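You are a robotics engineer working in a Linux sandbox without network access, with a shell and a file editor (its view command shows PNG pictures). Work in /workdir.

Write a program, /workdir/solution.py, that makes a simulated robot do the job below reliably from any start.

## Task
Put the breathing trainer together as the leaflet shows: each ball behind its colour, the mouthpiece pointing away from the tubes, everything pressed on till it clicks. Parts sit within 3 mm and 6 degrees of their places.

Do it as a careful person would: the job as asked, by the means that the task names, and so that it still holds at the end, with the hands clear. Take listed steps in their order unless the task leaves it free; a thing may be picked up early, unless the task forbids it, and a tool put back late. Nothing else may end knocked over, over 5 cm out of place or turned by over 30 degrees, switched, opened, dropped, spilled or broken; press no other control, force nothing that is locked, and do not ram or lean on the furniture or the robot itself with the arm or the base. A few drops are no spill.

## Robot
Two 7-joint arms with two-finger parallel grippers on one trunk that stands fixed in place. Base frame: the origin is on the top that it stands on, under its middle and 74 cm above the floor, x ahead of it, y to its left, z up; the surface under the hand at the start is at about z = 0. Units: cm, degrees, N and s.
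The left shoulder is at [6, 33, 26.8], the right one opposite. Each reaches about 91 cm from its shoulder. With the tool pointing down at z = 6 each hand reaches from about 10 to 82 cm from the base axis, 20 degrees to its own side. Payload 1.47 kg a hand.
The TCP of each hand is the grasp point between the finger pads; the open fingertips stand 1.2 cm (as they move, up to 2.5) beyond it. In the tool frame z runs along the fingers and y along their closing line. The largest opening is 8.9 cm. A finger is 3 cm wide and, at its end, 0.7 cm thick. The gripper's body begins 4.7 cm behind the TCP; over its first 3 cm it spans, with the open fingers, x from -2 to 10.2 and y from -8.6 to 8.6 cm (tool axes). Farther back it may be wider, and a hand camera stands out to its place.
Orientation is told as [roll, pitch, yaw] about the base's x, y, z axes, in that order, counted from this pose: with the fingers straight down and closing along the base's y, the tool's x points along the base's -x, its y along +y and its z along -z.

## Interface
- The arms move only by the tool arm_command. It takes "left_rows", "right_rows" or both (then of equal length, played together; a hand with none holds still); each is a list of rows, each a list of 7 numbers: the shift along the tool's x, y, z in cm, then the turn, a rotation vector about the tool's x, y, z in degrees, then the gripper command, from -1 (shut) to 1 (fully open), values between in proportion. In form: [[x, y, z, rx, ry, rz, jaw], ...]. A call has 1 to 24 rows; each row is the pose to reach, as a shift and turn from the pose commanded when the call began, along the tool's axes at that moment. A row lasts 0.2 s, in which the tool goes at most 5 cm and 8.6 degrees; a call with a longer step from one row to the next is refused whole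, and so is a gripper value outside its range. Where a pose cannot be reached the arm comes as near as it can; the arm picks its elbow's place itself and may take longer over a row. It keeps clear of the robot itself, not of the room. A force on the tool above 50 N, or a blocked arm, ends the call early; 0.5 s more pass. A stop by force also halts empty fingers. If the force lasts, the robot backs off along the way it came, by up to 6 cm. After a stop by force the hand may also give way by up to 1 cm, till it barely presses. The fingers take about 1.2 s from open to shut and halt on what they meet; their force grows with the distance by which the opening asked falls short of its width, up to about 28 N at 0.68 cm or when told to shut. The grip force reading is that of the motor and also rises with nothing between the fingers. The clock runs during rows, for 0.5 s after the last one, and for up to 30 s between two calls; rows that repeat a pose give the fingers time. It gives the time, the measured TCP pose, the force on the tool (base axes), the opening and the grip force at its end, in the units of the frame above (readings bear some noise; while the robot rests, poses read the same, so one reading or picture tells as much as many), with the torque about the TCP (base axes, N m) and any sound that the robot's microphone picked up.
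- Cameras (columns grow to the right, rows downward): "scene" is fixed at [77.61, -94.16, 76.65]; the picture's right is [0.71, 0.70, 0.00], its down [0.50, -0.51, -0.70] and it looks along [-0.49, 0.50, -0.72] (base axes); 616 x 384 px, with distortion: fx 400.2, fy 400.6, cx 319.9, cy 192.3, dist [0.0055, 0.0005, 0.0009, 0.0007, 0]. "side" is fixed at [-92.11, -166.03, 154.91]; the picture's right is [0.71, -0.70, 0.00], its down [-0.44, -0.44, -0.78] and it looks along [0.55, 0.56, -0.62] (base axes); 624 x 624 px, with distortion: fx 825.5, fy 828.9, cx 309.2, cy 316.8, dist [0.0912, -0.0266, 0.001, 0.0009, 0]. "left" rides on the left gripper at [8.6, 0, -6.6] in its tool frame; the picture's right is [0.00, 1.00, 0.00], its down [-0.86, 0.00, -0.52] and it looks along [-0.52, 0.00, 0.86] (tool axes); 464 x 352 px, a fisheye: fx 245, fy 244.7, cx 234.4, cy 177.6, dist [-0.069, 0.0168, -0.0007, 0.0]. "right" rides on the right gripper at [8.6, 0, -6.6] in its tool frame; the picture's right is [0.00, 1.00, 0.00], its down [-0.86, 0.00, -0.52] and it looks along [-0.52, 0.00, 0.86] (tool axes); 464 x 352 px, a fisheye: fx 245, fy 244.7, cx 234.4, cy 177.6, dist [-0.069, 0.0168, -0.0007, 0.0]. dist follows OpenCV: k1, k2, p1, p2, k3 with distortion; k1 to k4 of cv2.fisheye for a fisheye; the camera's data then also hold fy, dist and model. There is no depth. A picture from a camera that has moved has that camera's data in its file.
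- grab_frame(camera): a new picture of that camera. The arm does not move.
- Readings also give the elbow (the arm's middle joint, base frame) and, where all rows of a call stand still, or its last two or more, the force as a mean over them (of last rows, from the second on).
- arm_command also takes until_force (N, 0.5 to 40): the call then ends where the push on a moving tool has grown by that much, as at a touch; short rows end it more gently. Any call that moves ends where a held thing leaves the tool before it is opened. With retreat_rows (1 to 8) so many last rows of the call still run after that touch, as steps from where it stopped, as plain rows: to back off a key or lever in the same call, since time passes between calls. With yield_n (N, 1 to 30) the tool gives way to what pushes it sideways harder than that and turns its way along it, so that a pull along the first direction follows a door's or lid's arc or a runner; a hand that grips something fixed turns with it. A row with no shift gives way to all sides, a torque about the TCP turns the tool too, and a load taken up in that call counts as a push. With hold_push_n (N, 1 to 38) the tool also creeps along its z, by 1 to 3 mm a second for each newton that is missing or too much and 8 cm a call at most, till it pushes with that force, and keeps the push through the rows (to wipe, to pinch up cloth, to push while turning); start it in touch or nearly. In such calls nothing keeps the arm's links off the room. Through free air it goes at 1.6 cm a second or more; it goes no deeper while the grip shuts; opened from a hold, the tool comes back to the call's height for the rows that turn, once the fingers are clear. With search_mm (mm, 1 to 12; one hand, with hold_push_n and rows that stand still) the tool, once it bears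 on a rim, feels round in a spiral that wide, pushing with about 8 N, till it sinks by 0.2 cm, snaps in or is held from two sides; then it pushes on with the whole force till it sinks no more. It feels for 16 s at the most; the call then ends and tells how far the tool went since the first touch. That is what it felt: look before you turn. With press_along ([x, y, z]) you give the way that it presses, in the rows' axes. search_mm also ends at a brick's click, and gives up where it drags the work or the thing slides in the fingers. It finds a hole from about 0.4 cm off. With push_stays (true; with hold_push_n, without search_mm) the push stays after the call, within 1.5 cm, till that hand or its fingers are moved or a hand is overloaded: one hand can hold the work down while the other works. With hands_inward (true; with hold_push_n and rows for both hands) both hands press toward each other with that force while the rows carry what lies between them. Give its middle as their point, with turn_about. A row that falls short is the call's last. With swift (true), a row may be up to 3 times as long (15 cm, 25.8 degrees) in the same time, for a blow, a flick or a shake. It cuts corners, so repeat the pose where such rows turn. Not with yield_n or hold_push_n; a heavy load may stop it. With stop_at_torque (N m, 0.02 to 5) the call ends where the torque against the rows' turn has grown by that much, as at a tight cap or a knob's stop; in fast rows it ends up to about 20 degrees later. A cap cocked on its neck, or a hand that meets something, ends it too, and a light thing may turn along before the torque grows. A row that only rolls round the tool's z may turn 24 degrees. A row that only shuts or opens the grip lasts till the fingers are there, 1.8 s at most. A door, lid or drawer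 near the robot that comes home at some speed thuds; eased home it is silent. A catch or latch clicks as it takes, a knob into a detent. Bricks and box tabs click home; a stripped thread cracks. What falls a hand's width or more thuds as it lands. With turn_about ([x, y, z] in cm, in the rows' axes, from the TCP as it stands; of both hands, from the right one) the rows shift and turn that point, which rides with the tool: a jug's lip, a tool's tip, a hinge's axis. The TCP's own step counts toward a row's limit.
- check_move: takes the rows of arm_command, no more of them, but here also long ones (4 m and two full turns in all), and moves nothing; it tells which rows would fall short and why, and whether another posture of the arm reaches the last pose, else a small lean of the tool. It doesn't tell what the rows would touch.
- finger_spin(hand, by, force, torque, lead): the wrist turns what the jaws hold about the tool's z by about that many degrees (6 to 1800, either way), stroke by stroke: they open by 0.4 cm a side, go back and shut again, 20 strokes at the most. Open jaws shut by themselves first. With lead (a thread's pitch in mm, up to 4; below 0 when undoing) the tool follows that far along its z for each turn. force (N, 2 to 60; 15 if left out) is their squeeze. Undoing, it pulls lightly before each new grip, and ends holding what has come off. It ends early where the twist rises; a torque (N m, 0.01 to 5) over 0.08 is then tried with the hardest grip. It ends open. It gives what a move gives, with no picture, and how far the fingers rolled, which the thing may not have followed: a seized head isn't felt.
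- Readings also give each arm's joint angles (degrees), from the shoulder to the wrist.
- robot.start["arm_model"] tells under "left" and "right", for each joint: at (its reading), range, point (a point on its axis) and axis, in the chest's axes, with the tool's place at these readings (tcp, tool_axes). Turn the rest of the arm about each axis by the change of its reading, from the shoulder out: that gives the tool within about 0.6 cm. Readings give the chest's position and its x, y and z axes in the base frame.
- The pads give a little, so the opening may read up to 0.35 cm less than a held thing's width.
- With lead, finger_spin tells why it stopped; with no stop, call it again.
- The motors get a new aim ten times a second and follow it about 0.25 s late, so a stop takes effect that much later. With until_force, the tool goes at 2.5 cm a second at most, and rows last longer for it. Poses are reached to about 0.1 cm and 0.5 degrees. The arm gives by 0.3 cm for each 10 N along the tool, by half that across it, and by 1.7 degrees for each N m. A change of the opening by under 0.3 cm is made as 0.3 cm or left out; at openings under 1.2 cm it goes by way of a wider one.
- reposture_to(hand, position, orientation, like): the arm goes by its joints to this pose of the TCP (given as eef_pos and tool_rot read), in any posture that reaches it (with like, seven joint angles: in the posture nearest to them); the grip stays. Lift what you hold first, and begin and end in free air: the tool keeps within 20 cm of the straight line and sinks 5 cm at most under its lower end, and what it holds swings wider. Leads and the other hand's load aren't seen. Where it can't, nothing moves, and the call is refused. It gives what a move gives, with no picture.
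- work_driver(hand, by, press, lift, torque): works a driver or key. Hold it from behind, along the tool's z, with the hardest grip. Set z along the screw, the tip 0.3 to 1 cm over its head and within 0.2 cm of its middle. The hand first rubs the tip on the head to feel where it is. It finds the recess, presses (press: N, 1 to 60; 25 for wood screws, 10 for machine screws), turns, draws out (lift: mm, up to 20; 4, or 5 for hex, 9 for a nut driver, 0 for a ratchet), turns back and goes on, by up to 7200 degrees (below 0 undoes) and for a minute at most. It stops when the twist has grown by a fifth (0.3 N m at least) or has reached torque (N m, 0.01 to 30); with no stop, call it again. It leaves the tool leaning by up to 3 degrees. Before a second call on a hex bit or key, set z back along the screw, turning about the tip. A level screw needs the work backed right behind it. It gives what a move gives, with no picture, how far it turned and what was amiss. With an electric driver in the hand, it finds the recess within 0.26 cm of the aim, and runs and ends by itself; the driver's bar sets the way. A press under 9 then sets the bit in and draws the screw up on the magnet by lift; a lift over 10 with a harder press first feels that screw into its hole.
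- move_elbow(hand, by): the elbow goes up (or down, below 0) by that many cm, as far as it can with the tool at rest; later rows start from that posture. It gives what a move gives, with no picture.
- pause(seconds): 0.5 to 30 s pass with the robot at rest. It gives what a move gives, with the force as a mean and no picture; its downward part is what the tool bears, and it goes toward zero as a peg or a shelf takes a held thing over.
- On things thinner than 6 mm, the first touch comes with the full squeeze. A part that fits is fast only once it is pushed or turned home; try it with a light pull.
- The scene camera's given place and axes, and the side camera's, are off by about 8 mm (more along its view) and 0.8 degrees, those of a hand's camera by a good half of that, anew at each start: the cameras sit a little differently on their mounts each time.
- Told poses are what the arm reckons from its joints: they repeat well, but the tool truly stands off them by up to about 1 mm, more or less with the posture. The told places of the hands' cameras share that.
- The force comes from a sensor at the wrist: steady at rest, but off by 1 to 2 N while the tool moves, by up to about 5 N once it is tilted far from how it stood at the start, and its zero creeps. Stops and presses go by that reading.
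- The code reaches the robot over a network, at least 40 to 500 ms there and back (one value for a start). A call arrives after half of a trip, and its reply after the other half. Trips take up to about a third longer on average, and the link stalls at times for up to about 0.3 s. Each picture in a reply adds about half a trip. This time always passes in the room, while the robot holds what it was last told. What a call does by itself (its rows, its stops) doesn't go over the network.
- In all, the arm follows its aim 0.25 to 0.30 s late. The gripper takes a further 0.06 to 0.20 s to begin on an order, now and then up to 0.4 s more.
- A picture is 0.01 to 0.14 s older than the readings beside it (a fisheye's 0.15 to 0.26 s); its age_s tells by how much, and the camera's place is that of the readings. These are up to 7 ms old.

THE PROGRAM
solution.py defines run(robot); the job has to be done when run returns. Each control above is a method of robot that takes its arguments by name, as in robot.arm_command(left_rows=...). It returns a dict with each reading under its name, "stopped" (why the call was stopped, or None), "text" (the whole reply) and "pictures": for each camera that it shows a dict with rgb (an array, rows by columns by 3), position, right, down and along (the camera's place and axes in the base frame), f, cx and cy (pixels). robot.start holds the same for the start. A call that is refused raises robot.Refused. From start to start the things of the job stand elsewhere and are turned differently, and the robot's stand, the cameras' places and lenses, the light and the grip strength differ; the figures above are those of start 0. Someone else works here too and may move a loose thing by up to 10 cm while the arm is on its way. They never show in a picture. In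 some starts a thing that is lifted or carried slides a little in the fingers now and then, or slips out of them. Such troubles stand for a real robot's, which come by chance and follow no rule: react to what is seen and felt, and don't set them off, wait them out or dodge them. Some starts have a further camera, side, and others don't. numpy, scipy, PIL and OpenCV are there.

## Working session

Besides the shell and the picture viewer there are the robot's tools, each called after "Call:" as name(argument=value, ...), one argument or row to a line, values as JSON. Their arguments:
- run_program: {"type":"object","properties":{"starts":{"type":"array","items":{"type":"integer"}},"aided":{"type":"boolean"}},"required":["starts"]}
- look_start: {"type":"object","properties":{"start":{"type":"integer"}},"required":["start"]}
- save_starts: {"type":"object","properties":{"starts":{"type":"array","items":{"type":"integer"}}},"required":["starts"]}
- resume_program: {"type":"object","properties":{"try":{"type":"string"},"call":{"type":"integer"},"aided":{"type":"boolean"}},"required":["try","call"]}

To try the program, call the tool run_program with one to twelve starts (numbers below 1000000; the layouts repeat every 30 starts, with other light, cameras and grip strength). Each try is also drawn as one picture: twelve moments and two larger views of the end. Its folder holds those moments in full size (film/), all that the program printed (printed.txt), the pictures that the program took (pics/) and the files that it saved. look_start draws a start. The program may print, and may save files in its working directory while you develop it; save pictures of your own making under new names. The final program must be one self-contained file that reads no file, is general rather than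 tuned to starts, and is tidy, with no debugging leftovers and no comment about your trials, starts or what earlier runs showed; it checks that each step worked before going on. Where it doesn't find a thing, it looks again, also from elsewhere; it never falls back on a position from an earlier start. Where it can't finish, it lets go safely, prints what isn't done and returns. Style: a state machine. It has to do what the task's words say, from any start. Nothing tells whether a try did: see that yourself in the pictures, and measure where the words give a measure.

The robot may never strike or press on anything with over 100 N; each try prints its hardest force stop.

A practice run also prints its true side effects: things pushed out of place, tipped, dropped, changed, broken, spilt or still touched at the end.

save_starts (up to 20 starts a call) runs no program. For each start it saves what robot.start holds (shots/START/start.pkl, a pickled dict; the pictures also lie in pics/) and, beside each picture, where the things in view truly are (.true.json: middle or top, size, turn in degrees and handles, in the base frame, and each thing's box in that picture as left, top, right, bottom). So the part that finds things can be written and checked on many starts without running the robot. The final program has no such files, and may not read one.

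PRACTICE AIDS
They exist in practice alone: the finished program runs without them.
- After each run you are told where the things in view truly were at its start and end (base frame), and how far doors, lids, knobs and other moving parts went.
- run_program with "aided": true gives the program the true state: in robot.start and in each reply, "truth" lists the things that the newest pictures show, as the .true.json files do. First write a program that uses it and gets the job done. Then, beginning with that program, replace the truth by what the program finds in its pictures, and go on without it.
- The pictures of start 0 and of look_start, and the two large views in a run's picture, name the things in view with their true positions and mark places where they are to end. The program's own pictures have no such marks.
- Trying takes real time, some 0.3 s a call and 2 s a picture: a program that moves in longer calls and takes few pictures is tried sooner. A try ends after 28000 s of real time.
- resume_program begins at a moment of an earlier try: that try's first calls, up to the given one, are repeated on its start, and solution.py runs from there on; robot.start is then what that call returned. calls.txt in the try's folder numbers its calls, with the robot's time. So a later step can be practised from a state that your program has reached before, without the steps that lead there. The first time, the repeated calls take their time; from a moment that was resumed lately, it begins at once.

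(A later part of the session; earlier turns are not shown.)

```bash
cd /workdir && cat src/e_parts.py src/f_scene.py
```

```text
# ---------------------------------------------------------------- the parts

# A way to lie on the table: the pose, the piece to look for, and the turn after which that looks the same.
Rest = namedtuple("Rest", "pose cue period")
# A way to be held. closing is None for any diameter; sink is how far the fingertips pass the point.
Grip = namedtuple("Grip", "point closing width sink")
# least_score: what a fit must reach to be believed; form: "round", "ball" or None;
# entry: how deep the part goes into its seat; force: what it takes to make it click.
Kind = namedtuple("Kind", "name shape solids rests least_score grips form entry force",
                  defaults=((), None, 0.0, 0.0))

COLOURS = ("red", "yellow", "green")
SOCKETS = ((-4.9, 2.4), (-1.1, 2.4), (2.7, 2.4))
DOTS = ((-4.9, -0.22), (-1.1, -0.22), (2.34, -0.22))
PORT = (4.8, -3.0)
POST = (5.7, 2.4)
PLATE_TOP = 1.46
TRAY_TOP = 0.65
ALONG_X, ALONG_Y, ALONG_Z = np.eye(3)


def drum(*levels):
    """The rings of a round body, from (radius, height) pairs."""
    return [circle(radius, z) for radius, z in levels]


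def dome(radius, z, height, angles):
    return [(radius * np.cos(angle), z + height * np.sin(angle)) for angle in np.radians(angles)]


def spout(*ovals):
    """The rings of the mouthpiece's spout, from (half width, half height, distance) triples."""
    axis = pose((0, 0, 2.0), rot_vector((82, 0, 0)))
    return [apply(axis, circle(1, z) * (a, b, 1)) for a, b, z in ovals]


def tipped(angle, centre, height):
    """A pose tipped about y, with a point of the part at that height over the origin."""
    return pose((0, 0, height), rot_y(angle)) @ pose(-np.array(centre))


BASE = Kind(
    "base",
    [Body([corners((-7.54, 7.54), (-5.34, 5.34), (0.45, PLATE_TOP))], "blue"),
     Body([corners((-0.75, 0.75), (-1.25, 1.25), (PLATE_TOP, 13.03)) + (*POST, 0)], "blue"),
     Body([circle(0.5, z, *POST) for z in (13.0, 13.7)], "blue"),
     Ring("spot", "dark", 0.9, 2.7, *PORT),
     *(Ring("spot", "paint", 0.47, PLATE_TOP, *dot) for dot in DOTS)],
    [box(15.2, 10.8, 0, 1.5), box(11.2, 3.6, 0, 2.1, *SOCKETS[1]), cylinder(1.35, 0, 2.7, *PORT),
     box(1.6, 2.7, 0, 13.7, *POST)],
    [Rest(level(), 0, 180)], 0.55, [Grip((*POST, 10.5), ALONG_Y, 2.6, 1.5)])
TRAY = Kind(
    "tray", [Body([corners((-9, 9), (-7, 7), (0, TRAY_TOP))], "white")], [box(18, 14, 0, 0.6)],
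    [Rest(level(), 0, 180)], 0.45)
TUBE = Kind(
    "tube",
    [Body(drum((1.35, 0), (1.35, 11.5)), "tint", clear=True), Ring("line", "ink", 1.42, 10.42),
     Ring("arc", "ink", 1.42, 1.08)],
    [cylinder(1.4, 0, 11.5)],
    [Rest(level(z=TRAY_TOP), 1, 0), Rest(tipped(90, (0, 0, 5.75), 1.4), 0, 180)], 0.33,
    [Grip((0, 0, 10.5), None, 2.8, 2.2), Grip((0, 0, 9.5), None, 2.8, 0.5)], "round", 0.45, 17)
BALLS = {colour: Kind(
    colour + " ball", [Body(drum(*dome(1.02, 0, 1.02, np.arange(-82.5, 90, 15))), colour)],
    [cylinder(1.05, -1.05, 1.05)], [Rest(level(z=TRAY_TOP + 1.05), 0, 0), Rest(level(z=1.05), 0, 0)], 0.6,
    [Grip((0, 0, 0), None, 2.1, 0.6)], "ball") for colour in COLOURS}
COVER = Kind(
    "cover", [Body([corners((-7.07, 7.07), (-1.96, 1.96), (0, 1.8))], "blue"), Ring("spot", "white", 0.82, 1.8, POST[0])],
    [box(14.2, 4, 0, 1.8)], [Rest(level(), 0, 180)], 0.6,
    [Grip((0, 0, 0.9), ALONG_Y, 4.0, 0.6)], None, 1.25, 20)
FILTER = Kind(
    "filter",
    [Body(drum((1.86, 1.45), (1.86, 2.72)), "white"), Body(drum((0.87, 0), (0.87, 1.5)), "white"),
     Body(drum((0.74, 2.7), (0.74, 3.85))), Ring("bottom", "band", 1.86, 1.8), Ring("top", "band", 1.86, 2.2),
     Ring("spot", "dark", 0.52, 3.85)],
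    [cylinder(1.9, 1.3, 2.6), cylinder(0.86, 0, 3.85)],
    [Rest(level(), 0, 0), Rest(tipped(52, (0, 0, 1.92), 1.86), 0, 360)], 0.5,
    [Grip((0, 0, 1.92), None, 3.8, 1.0)], "round", 1.1, 17)
MOUTHPIECE = Kind(
    "mouthpiece",
    [Body(drum((1.23, 0), *dome(1.23, 2.35, 0.7, (0, 20, 40, 60, 80))), "orange"),
     Body(spout((1.04, 0.52, 0.3), (1.07, 0.57, 3.33)), "orange")],
    [cylinder(1.25, 0, 3.1), box(2.2, 3.4, 1.5, 3.05, 0, -1.7)],
    [Rest(level(), 0, 360), *(Rest(tipped(angle, (0, -1.05, 1.55), 1.25), 0, 360) for angle in (-94, 94))], 0.5,
    [Grip((0, 0, 1.5), ALONG_X, 2.5, 1.0), Grip((0, -1.05, 2.2), ALONG_Y, 4.6, 0.6),
     Grip((0, 0, 1.5), ALONG_Z, 3.1, 0.6)], None, 1.0, 12)


class Step:
    """A step of the leaflet: a part's seat in the base's frame, and the pose at which it is let go."""

    def __init__(self, name, kind, seat, drop=0.0):
        self.name, self.kind, self.seat, self.release = name, kind, seat, shifted(seat, UP * drop)


def leaflet_steps(colours):
    """The steps in their order, given the colours of the dots in front of the sockets."""
    return [
        *(Step(f"tube behind the {colour} dot", TUBE, level(*socket, 1.65)) for colour, socket in zip(colours, SOCKETS)),
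        *(Step(f"{colour} ball", BALLS[colour], level(*socket, 2.7), 11.5) for colour, socket in zip(colours, SOCKETS)),
        Step("cover", COVER, level(0, POST[1], 12.5)),
        Step("filter", FILTER, level(*PORT, 1.55)),
        Step("mouthpiece", MOUTHPIECE, level(*PORT, 4.4))]


# ---------------------------------------------------------------- what is on the table

TABLE_AREA = ((-6.0, -96.0), (72.0, 36.0))
SURE_TABLE = ((12.0, -48.0), (42.0, -2.0))
TALLEST = 14.5
LEAFLET_WIDTH = 42.0
LEAFLET_TILT = 30.3
LEAFLET_LENGTH = 31.0
UNKNOWN_LEAFLET = box(60, 160, 0, 27, 72, -30)
ON_TABLE = (1.0, 1.0, 0.4, 0, 0, 10)


def colour_cast(views):
    """The table's colour as the camera renders it; the pictures are divided by it."""
    cells = Grid(*SURE_TABLE, 1.0).points().reshape(-1, 3)
    samples = []
    for view in views:
        pixels = view.pixels(cells)
        pixels = pixels[view.shows(pixels) & unblocked(view.camera[:3, 3], cells, view.blockers)].astype(int)
        samples.append(view.picture["rgb"][pixels[:, 1], pixels[:, 0]] + 1.0)
    colours = np.vstack(samples)
    return np.median(colours / colours.mean(axis=1, keepdims=True), axis=0)


def bare_table(grid, views):
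    """The cells that some view shows as part of the table's wide, even top."""
    (x0, y0), (x1, y1) = SURE_TABLE
    seeds = (grid.x > x0) & (grid.x < x1) & (grid.y > y0) & (grid.y < y1)
    bare, patches = np.zeros(seeds.shape, bool), []
    for view in views:
        shades = np.log(view.picture["rgb"] + 8.0).transpose(2, 0, 1)
        even = np.max([ndimage.gaussian_gradient_magnitude(shade, 1.3) for shade in shades], axis=0) < 0.016
        even &= abs(view.channel("blue")) < 0.12
        labels = ndimage.label(ndimage.binary_opening(even, iterations=2))[0]
        labels, weight = grid.project(view, labels.astype(np.float32), 0.0)
        patches.append(np.where((weight > 0.04) & (labels == labels.round()), labels, 0).astype(int))
    for labels in patches * 2:
        votes = np.bincount(labels[seeds | bare], minlength=labels.max() + 1)
        votes[0] = 0
        bare |= (votes > max(0.25 * votes.max(), 40))[labels]
    return bare


def leaflet_solid(grid, bare):
    """The leaflet, found as a long straight border of the bare table, or None.

    The solid runs on to the left, where other stands may be.
    """
    along = np.linspace(-0.5, 0.5, 21) * (LEAFLET_WIDTH - 2)
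    end = LEAFLET_WIDTH / 2
    inner = [(x, y) for x in (0, 1, 5) for y in along]
    outer = [(x, y) for x in (-1, -2, -2) for y in along]
    for side in (1, -1):
        inner += [(x, side * (end - 1.5)) for x in range(1, 8)]
        outer += [(x, side * (end + 2)) for x in range(1, 8)]
    yaws = np.arange(-24, 25, 2)
    scores = np.array([grid.contrast(1.0 - bare, inner @ turn.T, [outer @ turn.T], 1.0)
                       for turn in rot_z(yaws)[:, :2, :2]])
    for x, y, layer in grid.peaks(scores * (grid.x > 33) * (grid.x < 58), 1, 0.5):
        sheet = level(x, y, 0, yaws[layer]) @ pose(turn=rot_y(LEAFLET_TILT))
        return put(sheet, [box(12, LEAFLET_WIDTH + 42, 0, LEAFLET_LENGTH, 6, 20)])[0]
    return None


class Thing:
    def __init__(self, kind, frame):
        self.kind, self.pose = kind, frame

    @property
    def centre(self):
        return apply(self.pose, self.kind.shape[0].centre)


class Scene:
    """Where things are, as far as that is known. Seated parts ride on the base."""

    def __init__(self):
        self.grid = Grid(*TABLE_AREA, 0.75)
        self.bare = np.zeros(self.grid.x.shape, bool)
        self.leaflet = UNKNOWN_LEAFLET
        self.loose = []
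        self.seated = []
        self.last_seen = {}

    def of_kind(self, kind):
        return [thing for thing in self.loose if thing.kind is kind]

    def things(self, *without):
        things = [thing for thing in self.loose if thing not in without]
        return things + [Thing(step.kind, base.pose @ step.seat)
                         for base in things if base.kind is BASE for step in self.seated]

    def solids(self, *without):
        return ROBOT_SOLIDS + [self.leaflet] + [
            solid for thing in self.things(*without) for solid in put(thing.pose, thing.kind.solids)]

    def overhead(self):
        """The obstacles for moves that pass over everything on the table, wherever it may be by now."""
        return Obstacles(ROBOT_SOLIDS + [self.leaflet, box(300, 300, -5, TALLEST)])

    def blockers(self, *without):
        return [pair for thing in self.things(*without) if thing.kind is not TRAY
                for pair in bodies_at(thing.pose, thing.kind.shape)]

    def add(self, thing):
        """Notes a thing; the table under it counts as bare for when it has gone."""
        self.loose.append(thing)
        self.bare |= Obstacles(put(thing.pose, thing.kind.solids)).distance(self.grid.points(0.5)) < 2.5

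    def clearance(self, without):
        """For each cell: how far it is from anything that stands on the table, and from the table's edge."""
        to_unknown = ndimage.distance_transform_edt(np.pad(self.bare, 1))[1:-1, 1:-1] * self.grid.cell
        return np.minimum(to_unknown, Obstacles(self.solids(without)).distance(self.grid.points(0.5)))

    def map_table(self, views):
        self.bare = bare_table(self.grid, views)
        self.leaflet = leaflet_solid(self.grid, self.bare) or UNKNOWN_LEAFLET

    def fit(self, thing, views, spans):
        """Fits a thing to the views nearest to it; it may shift on the table and turn about the vertical."""
        spins = not (thing.kind.form and abs(thing.pose[2, 2]) > 0.95)
        freedom = np.multiply(ON_TABLE, (1, 1, thing.kind is not BASE or thing not in self.loose, 1, 1, spins))
        nearest = sorted(views, key=lambda view: apart(view.camera, thing.pose))[:3]
        blockers = [pair for pair in self.blockers() if pair[0] is not thing.pose]
        return fit_shape(thing.kind.shape, thing.pose, nearest, freedom, blockers, spans)

    def track(self, thing, views):
        """Corrects a thing's pose by the views; False if the last of them does not show it there."""
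        fit = self.fit(thing, views[-1:], (10, 5, 2))
        if not believable(thing.kind, fit):
            return False
        if len(views) > 1:
            joint = self.fit(thing, views, (6, 3, 2))
            fit = joint if joint.score > 0.75 * fit.score else fit
        thing.pose = fit.pose
        return True

    def spot(self, kind, views, area):
        """The things of a kind that the views show and that are not noted yet, the likeliest first."""
        fits = [self.fit(Thing(kind, guess), views, (6, 4, 2))
                for rest in kind.rests for guess in likely_poses(kind.shape, rest, views, *area)]
        known, found = [thing for thing in self.things() if thing.kind is kind], []
        for fit in sorted(fits, key=lambda fit: -fit.score):
            thing = Thing(kind, shifted(fit.pose, -UP * fit.pose[2, 3]) if kind is BASE else fit.pose)
            if all(norm(thing.centre - other.centre) > 2.6 for other in known + found):
                if believable(kind, fit):
                    found.append(thing)
                elif believable(kind, fit, 0.6):
                    self.last_seen.setdefault(kind.name, thing.centre)
        return found

    def update(self, views, area, wanted):
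        """Brings an area up to date: forgets what has gone, and looks for what is missing of each kind."""
        for kind, count in wanted if views else ():
            for thing in self.of_kind(kind):
                if (area[0] < thing.centre[:2]).all() and (thing.centre[:2] < area[1]).all():
                    fit = self.fit(thing, views, (6, 4, 2))
                    if fit.seen > 60 and fit.score < kind.least_score / 2:
                        self.loose.remove(thing)
                        self.last_seen[kind.name] = thing.centre
            missing = count - len(self.of_kind(kind))
            for thing in self.spot(kind, views, area)[:missing] if missing > 0 else ():
                self.add(thing)

    def misfit(self, step, views):
        """How a seated part lies in the views: the fit, and its shift and turn from the seat."""
        seat = self.of_kind(BASE)[0].pose @ step.seat
        blockers = [pair for pair in self.blockers() if not np.allclose(pair[0], seat)]
        turns = np.multiply((2, 2, 0 if step.kind.form else 4), step.kind.form != "ball")
        fit = fit_shape(step.kind.shape, seat, views, (0.2, 0.2, 0.3, *turns), blockers, (5, 3, 2))
        return fit, step_between(seat, fit.pose)


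def believable(kind, fit, strictness=1.0):
    return fit.score > kind.least_score * strictness and fit.seen >= 20


class Hold:
    """How a part sits in the fingers: its pose in the tool's frame.

    The camera sees it a little off that pose. This bias is learnt from a first view, before the part is lifted.
    """

    def __init__(self, route, frame, view, blockers):
        self.kind, self.grip, self.pose, self.bias = route.kind, route.grip, frame, np.eye(4)
        first = self._fit(view, blockers, (0.3, 0.2, 0.3, 1, 1, 0 if self.kind.form else 1))
        self.first_score = first.score
        if believable(self.kind, first):
            self.bias = first.pose @ inv(frame)

    def _fit(self, view, blockers, freedom, slide=np.eye(4), spans=(6, 3, 2)):
        pivot = view.tool @ pose(apply(self.bias @ self.pose, self.grip.point))
        guess = pivot @ slide @ inv(pivot) @ view.tool @ self.bias @ self.pose
        turns = self.kind.form != "ball"
        fit = fit_shape(self.kind.shape, guess, [view], np.multiply(freedom, (1, 1, 1, turns, turns, turns)),
                        blockers, spans, pivot)
        return fit._replace(pose=inv(view.tool) @ fit.pose)

    def update(self, view, blockers):
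        """Follows a slide between the pads, if the view clearly shows one."""
        freedom = (0.3, 0, 0.3, 0, 3, 0)
        best = self._fit(view, blockers, freedom)
        if best.score < 0.7 * self.first_score:
            for x, z, tip in product((0, -0.6, 0.6), (0, -0.6, 0.6, 1.2), (0, -12, 12)):
                fit = self._fit(view, blockers, freedom, pose((x, 0, z), rot_y(tip)), (10, 5, 2))
                if fit.score > max(best.score + 0.03, 0.8 * self.first_score):
                    best = fit
        frame, marks = inv(self.bias) @ best.pose, [(0, 0, 0), self.grip.point]
        if believable(self.kind, best) and norm(apply(frame, marks) - apply(self.pose, marks), axis=1).max() > 0.2:
            self.pose = frame
```

```bash
cd /workdir && cat src/g_plan.py
```

```text
# ---------------------------------------------------------------- planning

WAY_ROOM = 2.0
LEANS = (0, 11, -11, 22, -22, 31, -31, 40, -40, -52, -58)
MOST_LEAN = 62
MOST_SLIDE = 0.9
OPENING = 1.6
RELEASE = 1.0


def room_at(joints, balls, obstacles):
    tool = link_poses(joints)[7]
    return min(hand_room([tool], balls, obstacles)[0], arm_room(joints, balls, obstacles))


def swing_is_clear(start, end, balls, obstacles):
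    """Whether the straight way in joint space stays near the straight line and clear of everything."""
    postures = np.linspace(start, end, int(abs(end - start).max() / 4) + 4)
    tools = np.array([link_poses(joints)[7] for joints in postures])
    track = tools[:, :3, 3]
    if norm(track - np.linspace(track[0], track[-1], len(track)), axis=1).max() > 17:
        return False
    if track[:, 2].min() < min(track[0, 2], track[-1, 2]) - 3:
        return False
    room = np.minimum(hand_room(tools, balls, obstacles), [arm_room(q, balls, obstacles) for q in postures])
    return room.min() > min(WAY_ROOM, room[0], room[-1]) - 0.2


def way_stations(start, goal):
    """Postures to go by when the direct swing is not clear, in their order."""
    def above(joints):
        return posture(shifted(link_poses(joints)[7], 10 * UP))

    def raised(joints):
        heading = bearing(link_poses(joints)[7][:3, 3] - SHOULDER)
        return np.r_[heading, RAISED_JOINTS, np.clip(joints[6] + heading - joints[0] - joints[2], -160, 160)]

    first, last = raised(start), raised(goal)
    return [q for q in (above(start), first, (first + last) / 2, last, above(goal), goal) if q is not None]


def travel(arm, goal, balls, obstacles):
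    """Swings the arm to a posture, by as few stations as keep it clear."""
    ahead = way_stations(arm.joints, goal)

    def leads_on(index):
        return index == len(ahead) - 1 or any(
            swing_is_clear(ahead[index], ahead[later], balls, obstacles) and leads_on(later)
            for later in range(len(ahead) - 1, index, -1))

    while ahead:
        for index in reversed(range(len(ahead))):
            if swing_is_clear(arm.joints, ahead[index], balls, obstacles) and leads_on(index):
                if arm.swing(ahead[index]):
                    del ahead[:index + 1]
                    break
        else:
            raise Trouble("there is no clear way for the arm")


def view_pose(target, heading, distance, slant):
    """The tool pose from which the camera sees a point, clear above the fingers in its picture."""
    turn = tool_turn(heading, slant - 23)
    eye = target + rot_z(heading) @ rot_y(slant) @ UP * distance
    return pose(eye - turn @ CAMERA[:3, 3], turn)


def view_posture(target, heading, distance, slant, balls, obstacles):
    """A clear posture for looking at a point from about that heading, or None."""
    options = []
    for farther in (0, 5, 10):
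        for aside in range(-180, 180, 15):
            joints = posture(view_pose(target, heading + aside, distance + farther, slant))
            if joints is not None and room_at(joints, balls, obstacles) > 1.5:
                options.append((abs(aside) / 40 + farther / 4 + strain(joints), joints))
    return min(options, key=lambda option: option[0])[1] if options else None


# A visit: the hand swings to the hover posture, goes straight down to the tool pose, and comes back up.
# part is the pose of the part that is taken or left there.
Visit = namedtuple("Visit", "tool part hover cost")
Route = namedtuple("Route", "kind grip pick place cost")
Plan = namedtuple("Plan", "thing route to_seat")


def slides(lean, sink, height):
    """How far off the pads' middle to take a point so that their low corner stays less than a height under it."""
    if not lean:
        return 0.0, 0.6, -0.6
    angle = np.radians(abs(lean))
    least = max(PAD_HALF_WIDTH + (sink * np.cos(angle) - height) / np.sin(angle), 0)
    return [-np.sign(lean) * slide for slide in (least, least + 0.4) if slide < MOST_SLIDE]


def grasps(kind, frame):
    """(cost, grip, tool pose) for each way to take a part with a level closing line, the plainest first."""
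    options, bottom = [], max(skin(put(frame, kind.solids))[:, 2].min(), 0)
    for rank, grip in enumerate(kind.grips):
        closing = np.cross(frame[:3, 2], UP) if grip.closing is None else frame[:3, :3] @ grip.closing
        if abs(closing[2]) > 0.2:
            continue
        headings = np.arange(0, 360, 15) if norm(closing) < 0.2 else bearing(closing) + np.array([90, -90])
        contact = apply(frame, grip.point)
        for lean in LEANS:
            for heading, slide in product(headings, slides(lean, grip.sink, contact[2] - bottom - 0.16)):
                tool = pose(contact, tool_turn(heading, lean)) @ pose((slide, 0, grip.sink - tip_reach(grip.width)))
                options.append((rank + abs(lean) / 25 + 1.5 * abs(slide), grip, tool))
    return sorted(options, key=lambda option: option[0])


def laden(gap, kind, hold):
    """Balls that fill the hand together with what it holds."""
    points = skin(put(hold, kind.solids))
    return np.vstack([hand_balls(gap), np.c_[points, np.zeros(len(points)), np.full(len(points), 0.2)]])


def rise_for(tool, balls, height):
    """How far a tool must rise for the hand and its load to pass over that height."""
    return height + 1.5 - (apply(tool, balls[:, :3])[:, 2] - balls[:, 3]).min()


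def carry_height(kind):
    return 3.5 if kind.name == BASE.name else TALLEST


def plan_visit(tool, kind, frame, grip, opening, obstacles):
    """The visit to a tool pose, or None if the hand or the arm has no room for it."""
    fingers = np.vstack([hand_balls(grip.width), hand_balls(grip.width + opening)])
    if between(tool[:3, 2], -UP) > MOST_LEAN or hand_room([tool], fingers, obstacles)[0] < 0:
        return None
    rise = max(rise_for(tool, laden(grip.width, kind, inv(tool) @ frame), carry_height(kind)),
               rise_for(tool, fingers, TALLEST), 3.5)
    postures = [posture(shifted(tool, UP * z)) for z in (-0.5, rise / 2, rise)]
    if any(joints is None for joints in postures) or abs(np.diff(postures, axis=0)).max() > 45:
        return None
    room = min(hand_room([shifted(tool, UP * z) for z in np.linspace(0, rise, 9)], fingers, obstacles).min(),
               *(arm_room(joints, fingers, obstacles) for joints in postures))
    if room < 0:
        return None
    return Visit(tool, frame, postures[-1], strain(np.array(postures)).max() + 2 * max(1 - room, 0) ** 2)


def like_poses(kind, goal, hold):
    """The poses in which a held part fills the same place as at the goal."""
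    spins = range(0, 360, 15)
    if kind.form == "ball":
        return [pose(goal[:3, 3], tool_turn(spin, lean) @ hold[:3, :3]) for spin in spins for lean in LEANS[:3]]
    return [goal @ level(yaw=spin) for spin in spins] if kind.form == "round" else [goal]


def plan_place(kind, grip, hold, goal, obstacles):
    """The best visit that brings a held part to a goal, or None."""
    visits = (plan_visit(frame @ inv(hold), kind, frame, grip, RELEASE, obstacles)
              for frame in like_poses(kind, goal, hold))
    return cheapest(visit._replace(cost=visit.cost + (between(visit.tool[:3, 2], -UP) / 30) ** 2)
                    for visit in visits if visit)


def plan_picks(kind, frame, obstacles, failed=()):
    """The best pick for each different hold, as routes without a place. Picks like the failed ones are shunned."""
    best = {}
    for cost, grip, tool in grasps(kind, frame):
        first_column = {"ball": 3, "round": 2}.get(kind.form, 0)
        likeness = (grip.width, *(inv(tool) @ frame)[:3, first_column:].round(1).flat)
        pick = plan_visit(tool, kind, frame, grip, OPENING, obstacles)
        if pick:
            cost += pick.cost + 3 * sum(norm(step_between(tool, other)) < 25 for other in failed)
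            if likeness not in best or cost < best[likeness].cost:
                best[likeness] = Route(kind, grip, pick, None, cost)
    return sorted(best.values(), key=lambda route: route.cost)


def plan_route(picks, goal, obstacles):
    """The best way to go on from one of the picks to a goal, or None."""
    best = None
    for route in picks:
        if best and route.cost >= best.cost:
            break
        place = plan_place(route.kind, route.grip, inv(route.pick.tool) @ route.pick.part, goal, obstacles)
        if place and (not best or route.cost + place.cost < best.cost):
            best = route._replace(place=place, cost=route.cost + place.cost)
    return best


def can_grip(kind, frame, opening, obstacles):
    return any(plan_visit(tool, kind, frame, grip, opening, obstacles) for _, grip, tool in grasps(kind, frame))


def free_poses(scene, kind, near, without=None):
    """Upright poses on bare table for a part, the handiest first."""
    grid, clearance = scene.grid, scene.clearance(without)
    outline = skin(kind.solids)
    upright = level(z=-outline[:, 2].min())
    outline = np.unique(outline[:, :2].round(), axis=0)
    spots = grid.points()[::4, ::4, :2][clearance[::4, ::4] > 3]
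    handiness = abs(norm(spots - SHOULDER[:2], axis=1) - 30) / 8 + norm(spots - near[:2], axis=1) / 15
    options = []
    for yaw in (0,) if kind.form else range(0, 360, 30):
        cells = (spots[:, None] + outline @ rot_z(yaw)[:2, :2].T - TABLE_AREA[0]) / grid.cell
        room = read(clearance, cells[..., ::-1]).min(axis=1)
        costs = handiness + (5 - room).clip(0) / 1.5
        options += [(cost, *spot, yaw) for cost, spot in zip(costs[room > 1], spots[room > 1])]
    return [level(x, y, 0, yaw) @ upright for _, x, y, yaw in sorted(options)]


def plan_parking(scene, hold, near):
    """The visit that puts a held part down on some bare table."""
    obstacles = Obstacles(scene.solids())
    for spot in free_poses(scene, hold.kind, near)[:96]:
        visit = plan_place(hold.kind, hold.grip, hold.pose, spot, obstacles)
        if visit:
            return visit
    return None


def plan_push(kind, frame, obstacles):
    """The visit that sets the shut fingertips on the top of a part, or None."""
    top = apply(frame, UP * skin(kind.solids)[:, 2].max())
    tools = (pose(top + UP * (0.6 + 0.015 * lean), tool_turn(heading, lean)) @ level(z=-tip_reach(0))
             for lean in (0, 11, 22, 31) for heading in range(0, 360, 15))
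    visits = (plan_visit(tool, kind, frame, Grip(None, None, 0.0, 0.0), 0.0, obstacles) for tool in tools)
    return cheapest(visit._replace(cost=visit.cost + between(visit.tool[:3, 2], -UP) / 8) for visit in visits if visit)


def plan_regrasp(scene, thing, picks, goal):
    """The route to a spot from which a new hold can bring a part to the goal, or a step nearer to that."""
    kind, obstacles = thing.kind, Obstacles(scene.solids(thing))
    spots = free_poses(scene, kind, thing.centre, thing)[:12 if kind.form else 96]

    def ways_to_stand(picks, spots):
        for spot in spots:
            route = plan_route(picks, spot, obstacles)
            onward = route and plan_route(plan_picks(kind, spot, obstacles), goal, obstacles)
            if onward:
                yield route._replace(cost=route.cost + onward.cost)

    def ways_to_turn():
        for spot, turn in zip(spots, cycle((0, 90, 180, 270) if kind.form else (0,))):
            lying = level(*spot[:2, 3], 0, bearing(spot[:3, 0]) + turn) @ shifted(thing.pose, thing.centre * (-1, -1, 0))
            route = plan_route(picks, lying, obstacles)
            onward = route and cheapest(ways_to_stand(plan_picks(kind, lying, obstacles), spots[:12]), 2)
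            if onward:
                yield route._replace(cost=route.cost + onward.cost)

    return cheapest(ways_to_stand(picks, spots), 6) or cheapest(ways_to_turn(), 5)


def cheapest(options, count=None):
    return min(islice(options, count), key=lambda option: option.cost, default=None)


def assembly(steps):
    """The base and the parts of some steps, as one part."""
    solids = BASE.solids + [solid for step in steps for solid in put(step.seat, step.kind.solids)]
    covered = [step for step in steps if step.kind is COVER]
    grips = [grip._replace(point=apply(step.seat, grip.point)) for step in covered for grip in COVER.grips]
    return BASE._replace(solids=solids, grips=grips or BASE.grips)


def is_roomy(scene, frame, steps, margin):
    """Whether the hand has room for all steps that are left, with the base at this pose."""
    fixed = [solid._replace(radius=solid.radius + margin) for solid in ROBOT_SOLIDS + [scene.leaflet]]
    return all(can_grip(step.kind._replace(grips=step.kind.grips[:1]), frame @ step.release, RELEASE,
                        Obstacles(fixed + put(frame, assembly(steps[:number]).solids)))
               for number, step in reversed(list(enumerate(steps))) if number >= len(scene.seated))


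def plan_base_move(scene, base, thing, steps, failed):
    """The route that brings the base to where the rest of the job, and the next part, can be got at."""
    kind, obstacles, bystanders = assembly(scene.seated), Obstacles(scene.solids(base)), scene.solids(base, thing)
    picks = plan_picks(kind, base.pose, obstacles, failed)
    for spot in free_poses(scene, kind, base.centre, base)[:300]:
        route = plan_route(picks, spot, obstacles)
        if route and is_roomy(scene, spot, steps, 2.5) and can_grip(
                thing.kind, thing.pose, OPENING, Obstacles(bystanders + put(spot, kind.solids))):
            return route
    return None


def plan_next(scene, thing, steps, failed):
    """What to move next, by which route, and whether that ends in the part's seat; None if nothing helps."""
    base = scene.of_kind(BASE)[0]
    goal = base.pose @ steps[len(scene.seated)].release
    obstacles = Obstacles(scene.solids(thing))
    picks = plan_picks(thing.kind, thing.pose, obstacles, failed)
    if not (picks and is_roomy(scene, base.pose, steps, 1.0)):
        route = plan_base_move(scene, base, thing, steps, failed)
        if route:
            return Plan(base, route, False)
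    route = plan_route(picks, goal, obstacles)
    if not route or between(route.place.tool[:3, 2], -UP) > 40:
        detour = plan_regrasp(scene, thing, picks, goal)
        if detour and not (route and thing.pose[2, 2] > 0.95):
            return Plan(thing, detour, False)
    return route and Plan(thing, route, True)
```

```bash
cd /workdir && cat src/h_job.py dev/hook_log.py
```

```text
# ---------------------------------------------------------------- the job

SURVEY_SPOTS = ((26, -74), (33, -56), (24, -38), (33, -20), (24, -2), (30, 12))
# Where to feel for a seat's opening: along and across the pads, which hold a part true only across.
PROBES = ((0, 0), (0.25, 0), (-0.25, 0), (0, 0.25), (0, -0.25), (0.3, 0.27), (-0.3, -0.27), (0.3, -0.27),
          (-0.3, 0.27), (0.55, 0), (-0.55, 0))
MOST_SETBACKS = 10


class State(Enum):
    PREPARE = auto()
    SURVEY = auto()
    STUDY_BASE = auto()
    CHOOSE = auto()
    FIND = auto()
    PICK = auto()
    CARRY = auto()
    ALIGN = auto()
    DROP_IN = auto()
    PRESS_ON = auto()
    SET_DOWN = auto()
    CHECK = auto()
    PUSH_HOME = auto()
    RECOVER = auto()
    INSPECT = auto()
    GIVE_UP = auto()
    DONE = auto()


def outward(point):
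    """The heading at which the camera stands beyond a point, seen from the arm's foot."""
    return bearing(np.subtract(point[:2], SHOULDER[:2]))


def around(point, reach):
    return point[:2] - reach, point[:2] + reach


def dot_colours(base, views):
    """The colours of the base's three dots, in the order of the sockets."""
    dots = apply(base.pose, [(*dot, PLATE_TOP) for dot in DOTS])
    strength = {colour: sum(read(view.channel(colour), view.pixels(dots)).clip(0) for view in views)
                for colour in COLOURS}
    return max(permutations(COLOURS), key=lambda order: sum(strength[colour][i] for i, colour in enumerate(order)))


def ball_colour(frame, view):
    """How much a view's picture looks like a ball, not like the blue base, at a place in a tube."""
    points = apply(frame, np.vstack([circle(0.3, 0.3), circle(0.6, 0.3)]))
    return np.median(read(view.channel("paint"), view.pixels(points)))


class Job:
    """The state machine. Each state is a method that returns the next state."""

    def __init__(self, robot):
        self.robot, self.arm, self.lens, self.scene = robot, Arm(robot), Lens(robot.start), Scene()
        self.survey_views = []
        self.steps = []
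        self.plan = None
        self.hold = None
        self.place = None
        self.sought = None
        self.maybe_in_seat = False
        self.setbacks = 0
        self.failed_picks = []

    def run(self):
        state = State.PREPARE
        while state is not State.DONE:
            try:
                state = getattr(self, state.name.lower())()
            except (Trouble, self.robot.Refused) as trouble:
                print(f"{state.name.lower()}: {trouble}")
                self.setbacks += 1
                state = State.RECOVER if self.setbacks <= MOST_SETBACKS else State.GIVE_UP

    # ---- helpers

    @property
    def step(self):
        return self.steps[len(self.scene.seated)]

    @property
    def base(self):
        return self.scene.of_kind(BASE)[0]

    def wanted(self, kind):
        """How many things of a kind should be lying about."""
        left = sum(step.kind is kind for step in self.steps[len(self.scene.seated):])
        held = bool(self.hold) and self.plan.thing.kind is kind
        return (1 if kind is BASE or kind is TRAY else left) - held

    def hand(self):
        gap = round(self.arm.gap, 1)
        return laden(gap, self.hold.kind, self.hold.pose) if self.hold else hand_balls(gap)

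    def way_obstacles(self):
        low = self.hold and carry_height(self.hold.kind) < TALLEST
        return Obstacles(self.scene.solids()) if low else self.scene.overhead()

    def swing_to(self, joints):
        travel(self.arm, joints, self.hand(), self.way_obstacles())

    def rise(self):
        """Goes straight up till the hand and its load are over everything."""
        rise = max(rise_for(self.arm.tool, self.hand(), carry_height(self.hold.kind) if self.hold else TALLEST),
                   rise_for(self.arm.tool, hand_balls(round(self.arm.gap, 1)), TALLEST))
        if rise > 0.3:
            self.arm.reach(shifted(self.arm.tool, UP * rise), within=1.0)

    def look(self):
        """Takes a picture, and with it measures how a held part sits."""
        view = View(self.arm.picture(), self.lens, self.arm.gap)
        if self.hold:
            self.hold.update(view, self.scene.blockers())
            view.blockers += bodies_at(view.tool @ self.hold.pose, self.hold.kind.shape)
        return view

    def look_at(self, point, headings, distance, slant):
        """The views of a point from those of the headings that the arm can get to."""
        views = []
        for heading in headings:
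            joints = view_posture(point, heading, distance, slant, self.hand(), self.way_obstacles())
            if joints is not None:
                self.swing_to(joints)
                views.append(self.look())
        return views

    def look_over_table(self):
        spots = SURVEY_SPOTS if self.arm.tool[1, 3] < SHOULDER[1] else SURVEY_SPOTS[::-1]
        return [view for spot in spots for view in self.look_at(np.r_[spot, 0], [outward(spot) / 2], 42, 0)]

    def searches(self, place):
        """Ever wider looks for something last seen at a place, as (views, area) pairs."""
        place = place * (1, 1, 0)
        yield self.look_at(place + 4 * UP, outward(place) + np.array([-50, 50]), 27, 22), around(place, 16)
        yield self.look_over_table(), TABLE_AREA
        cells = self.scene.grid.points()[10::22, 10::22][ndimage.maximum_filter(self.scene.bare, 9)[10::22, 10::22]]
        for cell in sorted(cells, key=lambda cell: norm(cell - place)):
            yield self.look_at(cell + 4 * UP, [outward(cell)], 25, 15), around(cell, 13)

    def miss(self, thing):
        """Forgets a thing that is not where it was, and has it looked for."""
        self.scene.loose.remove(thing)
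        self.scene.last_seen[thing.kind.name] = thing.centre
        raise Trouble(f"the {thing.kind.name} is not where it was")

    def follow(self, thing, views):
        """Measures a thing anew; the last of the views must show it."""
        if not self.scene.track(thing, views):
            self.miss(thing)

    def aim(self):
        """The tool pose that brings the held part to its place."""
        return (self.base.pose if self.plan.to_seat else np.eye(4)) @ self.place @ inv(self.hold.pose)

    def height(self):
        """How far the held part is above its place."""
        return self.arm.tool[2, 3] - self.aim()[2, 3]

    def let_go(self):
        self.arm.ease_off()
        width, self.hold = self.hold.grip.width, None
        self.arm.open_to(width + RELEASE)
        self.rise()

    def step_done(self):
        self.scene.seated.append(self.step)
        self.maybe_in_seat, self.setbacks, self.failed_picks = False, 0, []
        return State.CHOOSE

    def feel_into_seat(self):
        """Lowers the held part lightly, at one spot after another, till it sinks into its seat."""
        entry, rim = self.step.kind.entry, 0.0
        along, across = rot_z(bearing(self.aim()[:3, 1]) - 90).T[:2]
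        for x, y in PROBES:
            self.arm.reach(shifted(self.aim(), x * along + y * across + UP * (max(entry, rim) + 0.35)), TOUCH,
                           within=0.1, tip=self.hold.pose[:3, 3])
            if not self.arm.sink(self.height() + 0.6, TOUCH):
                raise Trouble(f"the {self.hold.kind.name} met nothing at its seat")
            if self.arm.clicked or self.height() < max(0.55 * entry, rim - 0.6 * entry):
                return
            rim = rim or self.height()
            self.arm.glide(shifted(self.arm.tool, UP * 0.35))
        raise Trouble(f"the {self.hold.kind.name} did not find its seat")

    # ---- states

    def prepare(self):
        self.arm.rise_and_park_left()
        return State.SURVEY

    def survey(self):
        views = self.survey_views = self.look_over_table()
        self.lens.cast = colour_cast(views)
        self.scene.map_table(views)
        self.scene.update(views, TABLE_AREA, [(BASE, 1)])
        return State.CHOOSE

    def study_base(self):
        """Looks at the base from all round, to learn the dots' colours and how the camera sits."""
        base, views = self.base, []
        for heading, distance, slant in ((-170, 24, 20), (-90, 24, 20), (0, 24, 20), (-90, 38, 0)):
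            views += self.look_at(base.centre, [bearing(base.pose[:3, 0]) + heading], distance, slant)
            if not believable(BASE, fit_shape(BASE.shape, base.pose, views[-1:], ON_TABLE, spans=(12, 8, 4, 2))):
                self.miss(base)
        self.lens.offset = np.eye(4)
        fit = fit_shape(BASE.shape, shifted(base.pose, -UP * base.pose[2, 3]), views, (1, 1, 0, 0, 0, 10),
                        spans=(12, 8, 4, 3, 2), calibrate=True)
        if fit.score < BASE.least_score + 0.1:
            self.miss(base)
        base.pose = fit.pose
        self.steps = leaflet_steps(dot_colours(base, views))
        kinds = [TRAY, COVER, FILTER, MOUTHPIECE, *BALLS.values()]
        self.scene.update(self.survey_views, TABLE_AREA, [(kind, 1) for kind in kinds])
        return State.CHOOSE

    def choose(self):
        if not self.scene.of_kind(BASE) and not (self.hold and self.plan.thing.kind is BASE):
            self.sought = BASE
            return State.FIND
        if not self.steps:
            return State.STUDY_BASE
        if self.hold:
            return State.CARRY
        if self.maybe_in_seat:
            return State.CHECK
        if len(self.scene.seated) == len(self.steps):
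            return State.INSPECT
        things = self.scene.of_kind(self.step.kind)
        if not things:
            self.sought = self.step.kind
            return State.FIND
        for thing in sorted(things, key=lambda thing: apart(thing.pose, self.base.pose)):
            self.plan = plan_next(self.scene, thing, self.steps, self.failed_picks)
            if self.plan:
                return State.PICK
        self.miss(things[0])

    def find(self):
        kinds = [BASE, TRAY, COVER, FILTER, MOUTHPIECE, *BALLS.values(), TUBE] if self.steps else [BASE]
        trays = self.scene.of_kind(TRAY)
        place = trays[0].centre if trays else np.r_[SURVEY_SPOTS[2], 0]
        for views, area in self.searches(self.scene.last_seen.get(self.sought.name, place)):
            self.scene.update(views, area, [(kind, self.wanted(kind)) for kind in kinds])
            if self.scene.of_kind(self.sought):
                return State.CHOOSE
        self.setbacks += MOST_SETBACKS // 2
        raise Trouble(f"the {self.sought.name} is nowhere to be seen")

    def pick(self):
        thing, route = self.plan.thing, self.plan.route
        hold = inv(route.pick.tool) @ route.pick.part
        self.arm.open_to(route.grip.width + OPENING)
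        self.swing_to(route.pick.hover)
        views = [self.look()]
        self.follow(thing, views)
        if apart(thing.pose @ inv(hold), route.pick.tool) > 0.8:
            raise Trouble(f"the {thing.kind.name} has shifted")
        top = skin(put(thing.pose, route.kind.solids))[:, 2].max()
        tool = thing.pose @ inv(hold)
        self.arm.reach(shifted(tool, UP * rise_for(tool, self.hand(), top - 0.5)), TOUCH)
        self.follow(thing, views + [self.look()])
        self.failed_picks.append(route.pick.tool)
        self.arm.land(thing.pose @ inv(hold))
        self.arm.close_on(route.grip.width)
        self.failed_picks.pop()
        hold = inv(self.arm.tool) @ thing.pose
        hold = shifted(hold, apply(hold, route.grip.point) * (0, -1, 0))
        self.hold = Hold(route, hold, self.look(), self.scene.blockers(thing))
        self.scene.loose.remove(thing)
        self.rise()
        return State.CARRY

    def carry(self):
        self.look()
        hold, obstacles = self.hold, Obstacles(self.scene.solids())
        goal = self.base.pose @ self.step.release if self.plan.to_seat else self.plan.route.place.part
        visit = plan_place(hold.kind, hold.grip, hold.pose, goal, obstacles)
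        if not visit:
            self.plan = self.plan._replace(to_seat=False)
            visit = (plan_parking(self.scene, hold, self.arm.tool[:3, 3])
                     or plan_place(hold.kind, hold.grip, hold.pose, self.plan.route.pick.part, obstacles))
            if not visit:
                raise Trouble(f"there is no place to put the {hold.kind.name}")
        self.place = inv(self.base.pose) @ visit.part if self.plan.to_seat else visit.part
        self.swing_to(visit.hover)
        return State.ALIGN if self.plan.to_seat else State.SET_DOWN

    def align(self):
        kind, hovering = self.step.kind, self.aim()
        views = [self.look()]
        self.follow(self.base, views)
        if norm(step_between(hovering, self.aim()) * (1, 1, 1, 0.15, 0.15, 0.15)) > 1.2:
            raise Trouble(f"the base or the {kind.name} has shifted")
        self.arm.reach(shifted(self.aim(), UP * (kind.entry + 1.4)), TOUCH)
        self.follow(self.base, views + [self.look()])
        return State.PRESS_ON if kind.force else State.DROP_IN

    def drop_in(self):
        self.arm.land(self.aim())
        self.maybe_in_seat = True
        self.let_go()
        return State.CHECK

    def press_on(self):
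        kind, self.arm.clicked = self.step.kind, False
        self.feel_into_seat()
        for force in (kind.force + 5, kind.force + 13):
            if not self.arm.clicked:
                self.arm.sink(max(self.height(), 0) + 0.1, force)
        if not self.arm.clicked:
            self.follow(self.base, [self.look()])
            if apart(self.arm.tool @ self.hold.pose, self.base.pose @ self.step.seat) > 0.4 + kind.entry / 2:
                raise Trouble(f"the {kind.name} did not go home")
        self.maybe_in_seat = True
        self.let_go()
        return self.step_done() if self.arm.clicked else State.CHECK

    def set_down(self):
        thing = self.plan.thing
        self.look()
        self.arm.reach(shifted(self.aim(), UP * 1.4), TOUCH)
        self.look()
        self.arm.reach(shifted(self.aim(), UP * 0.5), TOUCH, within=0.15)
        if not self.arm.sink(1.3, 2.5):
            raise Trouble(f"the {thing.kind.name} did not come to rest")
        thing.pose = self.place
        self.scene.add(thing)
        self.setbacks += 1
        self.let_go()
        return State.CHOOSE if self.setbacks <= MOST_SETBACKS else State.GIVE_UP

    def check(self):
        """Looks whether a part that has left the hand without a click is in its seat."""
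        step = self.step
        for heading in (-90, -120):
            centre = apply(self.base.pose @ step.seat, step.kind.shape[0].centre)
            views = self.look_at(centre, [bearing(self.base.pose[:3, 0]) + heading], 22, 40)
            self.follow(self.base, views)
            if step.kind.form == "ball":
                if ball_colour(self.base.pose @ step.seat, views[0]) > -0.02:
                    return self.step_done()
            else:
                fit, offset = self.scene.misfit(step, views)
                if believable(step.kind, fit) and norm(offset[:2]) < 0.5 and norm(offset[3:]) < 8:
                    return State.PUSH_HOME
        self.maybe_in_seat = False
        self.scene.last_seen.setdefault(step.kind.name, centre)
        return State.CHOOSE

    def push_home(self):
        """Presses with the shut fingertips on a part that stands in its seat."""
        kind = self.step.kind
        visit = plan_push(kind, self.base.pose @ self.step.seat, Obstacles(self.scene.solids()))
        if not visit:
            raise Trouble(f"there is no room to press on the {kind.name}")
        self.arm.open_to(0)
        self.swing_to(visit.hover)
        self.arm.reach(shifted(visit.tool, UP * kind.entry), TOUCH)
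        self.arm.clicked = False
        self.arm.sink(kind.entry + 1.0, 36)
        self.rise()
        if not self.arm.clicked:
            raise Trouble(f"the {kind.name} did not click home")
        return self.step_done()

    def recover(self):
        if self.hold and not self.arm.held_width:
            self.scene.last_seen[self.plan.thing.kind.name] = apply(self.arm.tool, self.hold.pose[:3, 3])
            self.hold, self.maybe_in_seat = None, self.plan.to_seat
        if not self.hold and self.arm.jaw == -1 and self.arm.gap > 0.5:
            self.arm.open_to(self.arm.gap + RELEASE)
        self.rise()
        return State.CHOOSE if self.survey_views else State.PREPARE

    def inspect(self):
        views = self.look_at(self.base.centre + 5 * UP, bearing(self.base.pose[:3, 0]) + np.array([-130, -50]), 24, 35)
        self.follow(self.base, views)
        for step in self.steps:
            self.scene.misfit(step, views)
        print("The breathing trainer is put together.")
        return State.DONE

    def give_up(self):
        """Puts down what is held, takes the hand clear and tells what is left."""
        with suppress(Trouble, self.robot.Refused):
            visit = self.hold and self.arm.held_width and plan_parking(self.scene, self.hold, self.arm.tool[:3, 3])
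            if visit:
                self.rise()
                self.swing_to(visit.hover)
        with suppress(Trouble, self.robot.Refused):
            if self.hold and self.arm.held_width:
                self.arm.glide(shifted(self.arm.tool, -UP * self.arm.tool[2, 3]), touch=3)
        with suppress(Trouble, self.robot.Refused):
            self.hold = None
            self.arm.open_to(self.arm.gap + RELEASE)
            self.rise()
        print("Not done:", ", ".join(step.name for step in self.steps[len(self.scene.seated):]) or "everything")
        return State.DONE


def run(robot):
    Job(robot).run()
import pickle, time, traceback
class Recorder:
    def __init__(s, robot):
        s.r=robot; s.start=robot.start; s.Refused=robot.Refused; s.f=open('calls.pkl','wb'); s.n=0; s.last=robot.start; s.truth=robot.start.get('truth') or []
        pickle.dump(robot.start,s.f)
    def __getattr__(s,name):
        def call(**kw):
            s.n+=1
            try: r=getattr(s.r,name)(**kw)
            except s.Refused as e:
                pickle.dump((name,kw,str(e)),s.f); s.f.flush(); raise
            pickle.dump((name,kw,{k:v for k,v in r.items() if k!='pictures' or name=='grab_frame'}),s.f); s.f.flush()
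            s.last=r
            if name=='grab_frame': s.truth=r.get('truth') or []
            return r
        return call
LOG=open('log.txt','w')
def L(*a): print(*a,file=LOG,flush=True)
TN={'base':'trainer base','tray':'peg drainer','tube':'clear tube','cover':'trainer cover','filter':'air filter'}
TC={'base':(0,0,6.85),'tray':(0,0,1),'tube':(0,0,5.75),'cover':(0,0,.9),'filter':(0,0,1.92),'mouthpiece':(0,-1.05,1.55)}
def f2(v): return '['+' '.join('%.2f'%x for x in v)+']'
def terr(kind,F,axes=np.eye(3)):
    c=apply(F,TC.get(kind.name,(0,0,0))); T=[t for t in REC.truth if t['name']==TN.get(kind.name,kind.name)]
    if not T: return 'at '+f2(c)
    t=min(T,key=lambda t:norm(c-t['centre']))
    return 'err '+f2((c-t['centre'])@axes)+(' dyaw %.1f'%wrap(bearing(F[:3,0])-t['yaw']) if not kind.form and t['tilt']<20 else '')+(' tilt %.1f/%d'%(between(F[:3,2],UP),t['tilt']) if kind.form!='ball' and kind.name!='base' else '')
def wrapf(owner,name,after):
    f=getattr(owner,name) if not isinstance(owner,dict) else owner[name]
    def g(*a,**k):
        r=f(*a,**k); after(r,*a,**k); return r
    if isinstance(owner,dict): owner[name]=g
    else: setattr(owner,name,g)
LASTFIT=[]; _bc=ball_colour
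wrapf(globals(),'fit_shape',lambda r,*a,**k:LASTFIT.append(r))
def scores(n): 
    s=' '.join('%.2f/%d'%(f.score,f.seen) for f in LASTFIT[-n:]); LASTFIT.clear(); return s
wrapf(Scene,'track',lambda r,s,t,v:L('   track',t.kind.name,r,scores(len(v) > 1 and r and 2 or 1),terr(t.kind,t.pose)))
wrapf(Scene,'spot',lambda r,s,k,v,a:L('   spot',k.name,len(v),'views',f2(sorted([f.score for f in LASTFIT],reverse=True)[:5]),scores(1)and'',[terr(k,t.pose) for t in r[:4]]))
wrapf(Scene,'misfit',lambda r,s,st,v:L('   misfit',st.name,scores(1),f2(r[1]),terr(st.kind,r[0].pose)))
wrapf(Scene,'map_table',lambda r,s,v:L('   leaflet',f2(apply(s.leaflet.frame,(-6,-20,-15.5))),s.leaflet is not UNKNOWN_LEAFLET))
def dmove(h,a,b):
    return f2(np.r_[apply(b,h.grip.point)-apply(a,h.grip.point),np.degrees(Rotation.from_matrix(b[:3,:3]@a[:3,:3].T).as_rotvec())])
_init=Hold.__init__; _upd=Hold.update
def hinit(h,route,frame,v,bl):
    _init(h,route,frame,v,bl); L('   hold0',scores(1),'bias',dmove(h,h.pose,h.bias@h.pose),terr(h.kind,v.tool@h.pose,v.tool[:3,:3]))
def hupd(h,v,bl):
    LASTFIT.clear(); old=h.pose; _upd(h,v,bl); f=LASTFIT[0]; n=len(LASTFIT); LASTFIT.clear()
    L('   hold',n,'%.2f/%d'%(f.score,f.seen),'saw',dmove(h,old,inv(h.bias)@inv(v.tool)@f.pose),'' if old is h.pose else 'SLID '+dmove(h,old,h.pose),'gap',JOB.arm.gap,terr(h.kind,v.tool@h.pose,v.tool[:3,:3]),'n',REC.n)
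Hold.__init__=hinit; Hold.update=hupd
wrapf(globals(),'ball_colour',lambda r,f,v:L('   ballcolour %.3f'%r,'others',f2([_bc(JOB.base.pose@s.seat,v) for s in JOB.steps[3:6]]),terr(JOB.step.kind,f)))
wrapf(globals(),'plan_next',lambda r,*a:L('   plan',r and (r.thing.kind.name,r.to_seat,'lean %d>%d cost %.1f'%(between(r.route.pick.tool[:3,2],-UP),between(r.route.place.tool[:3,2],-UP),r.route.cost),f2(r.route.pick.part[:3,3]),f2(r.route.place.part[:3,3]))))
wrapf(Arm,'sink',lambda r,a,*b:L('   sink',r,f2(b),'short',f2(apply(a.tool,JOB.hold.pose[:3,3])-apply(JOB.aim(),JOB.hold.pose[:3,3])) if JOB.hold else f2(a.tool[:3,3]),'F',REC.last['right_ft_force'],'CLICK' if 'heard' in REC.last['text'] else '',re.findall('heard:.*',REC.last['text']),'n',REC.n))
wrapf(Arm,'close_on',lambda r,a,w:L('   closed',a.gap,REC.last['right_finger_force'],REC.last['right_ft_force']))
wrapf(Job,'study_base',lambda r,j:L('   lens',f2(step_between(np.eye(4),j.lens.offset)),f2(j.lens.cast),terr(BASE,j.base.pose),[s.name for s in j.steps[3:6]]))
def logged(name):
    f=getattr(Job,name)
    def g(s):
        L(name.upper(),'call',REC.n,'t',REC.last.get('t'),'cpu %.0f'%time.process_time()); LASTFIT.clear()
        try: return f(s)
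        except Exception as e:
            L('   !!',type(e).__name__,e,'| call',REC.n,'tool',f2(s.arm.tool[:3,3]),'gap',s.arm.gap,REC.last.get('stopped'),REC.last.get('right_ft_force'))
            if not isinstance(e,(Trouble,REC.Refused)): L(traceback.format_exc())
            raise
    setattr(Job,name,g)
for st in State:
    if st is not State.DONE: logged(st.name.lower())
def run(robot):
    global REC,JOB
    REC=Recorder(robot); JOB=Job(REC); JOB.run()
```

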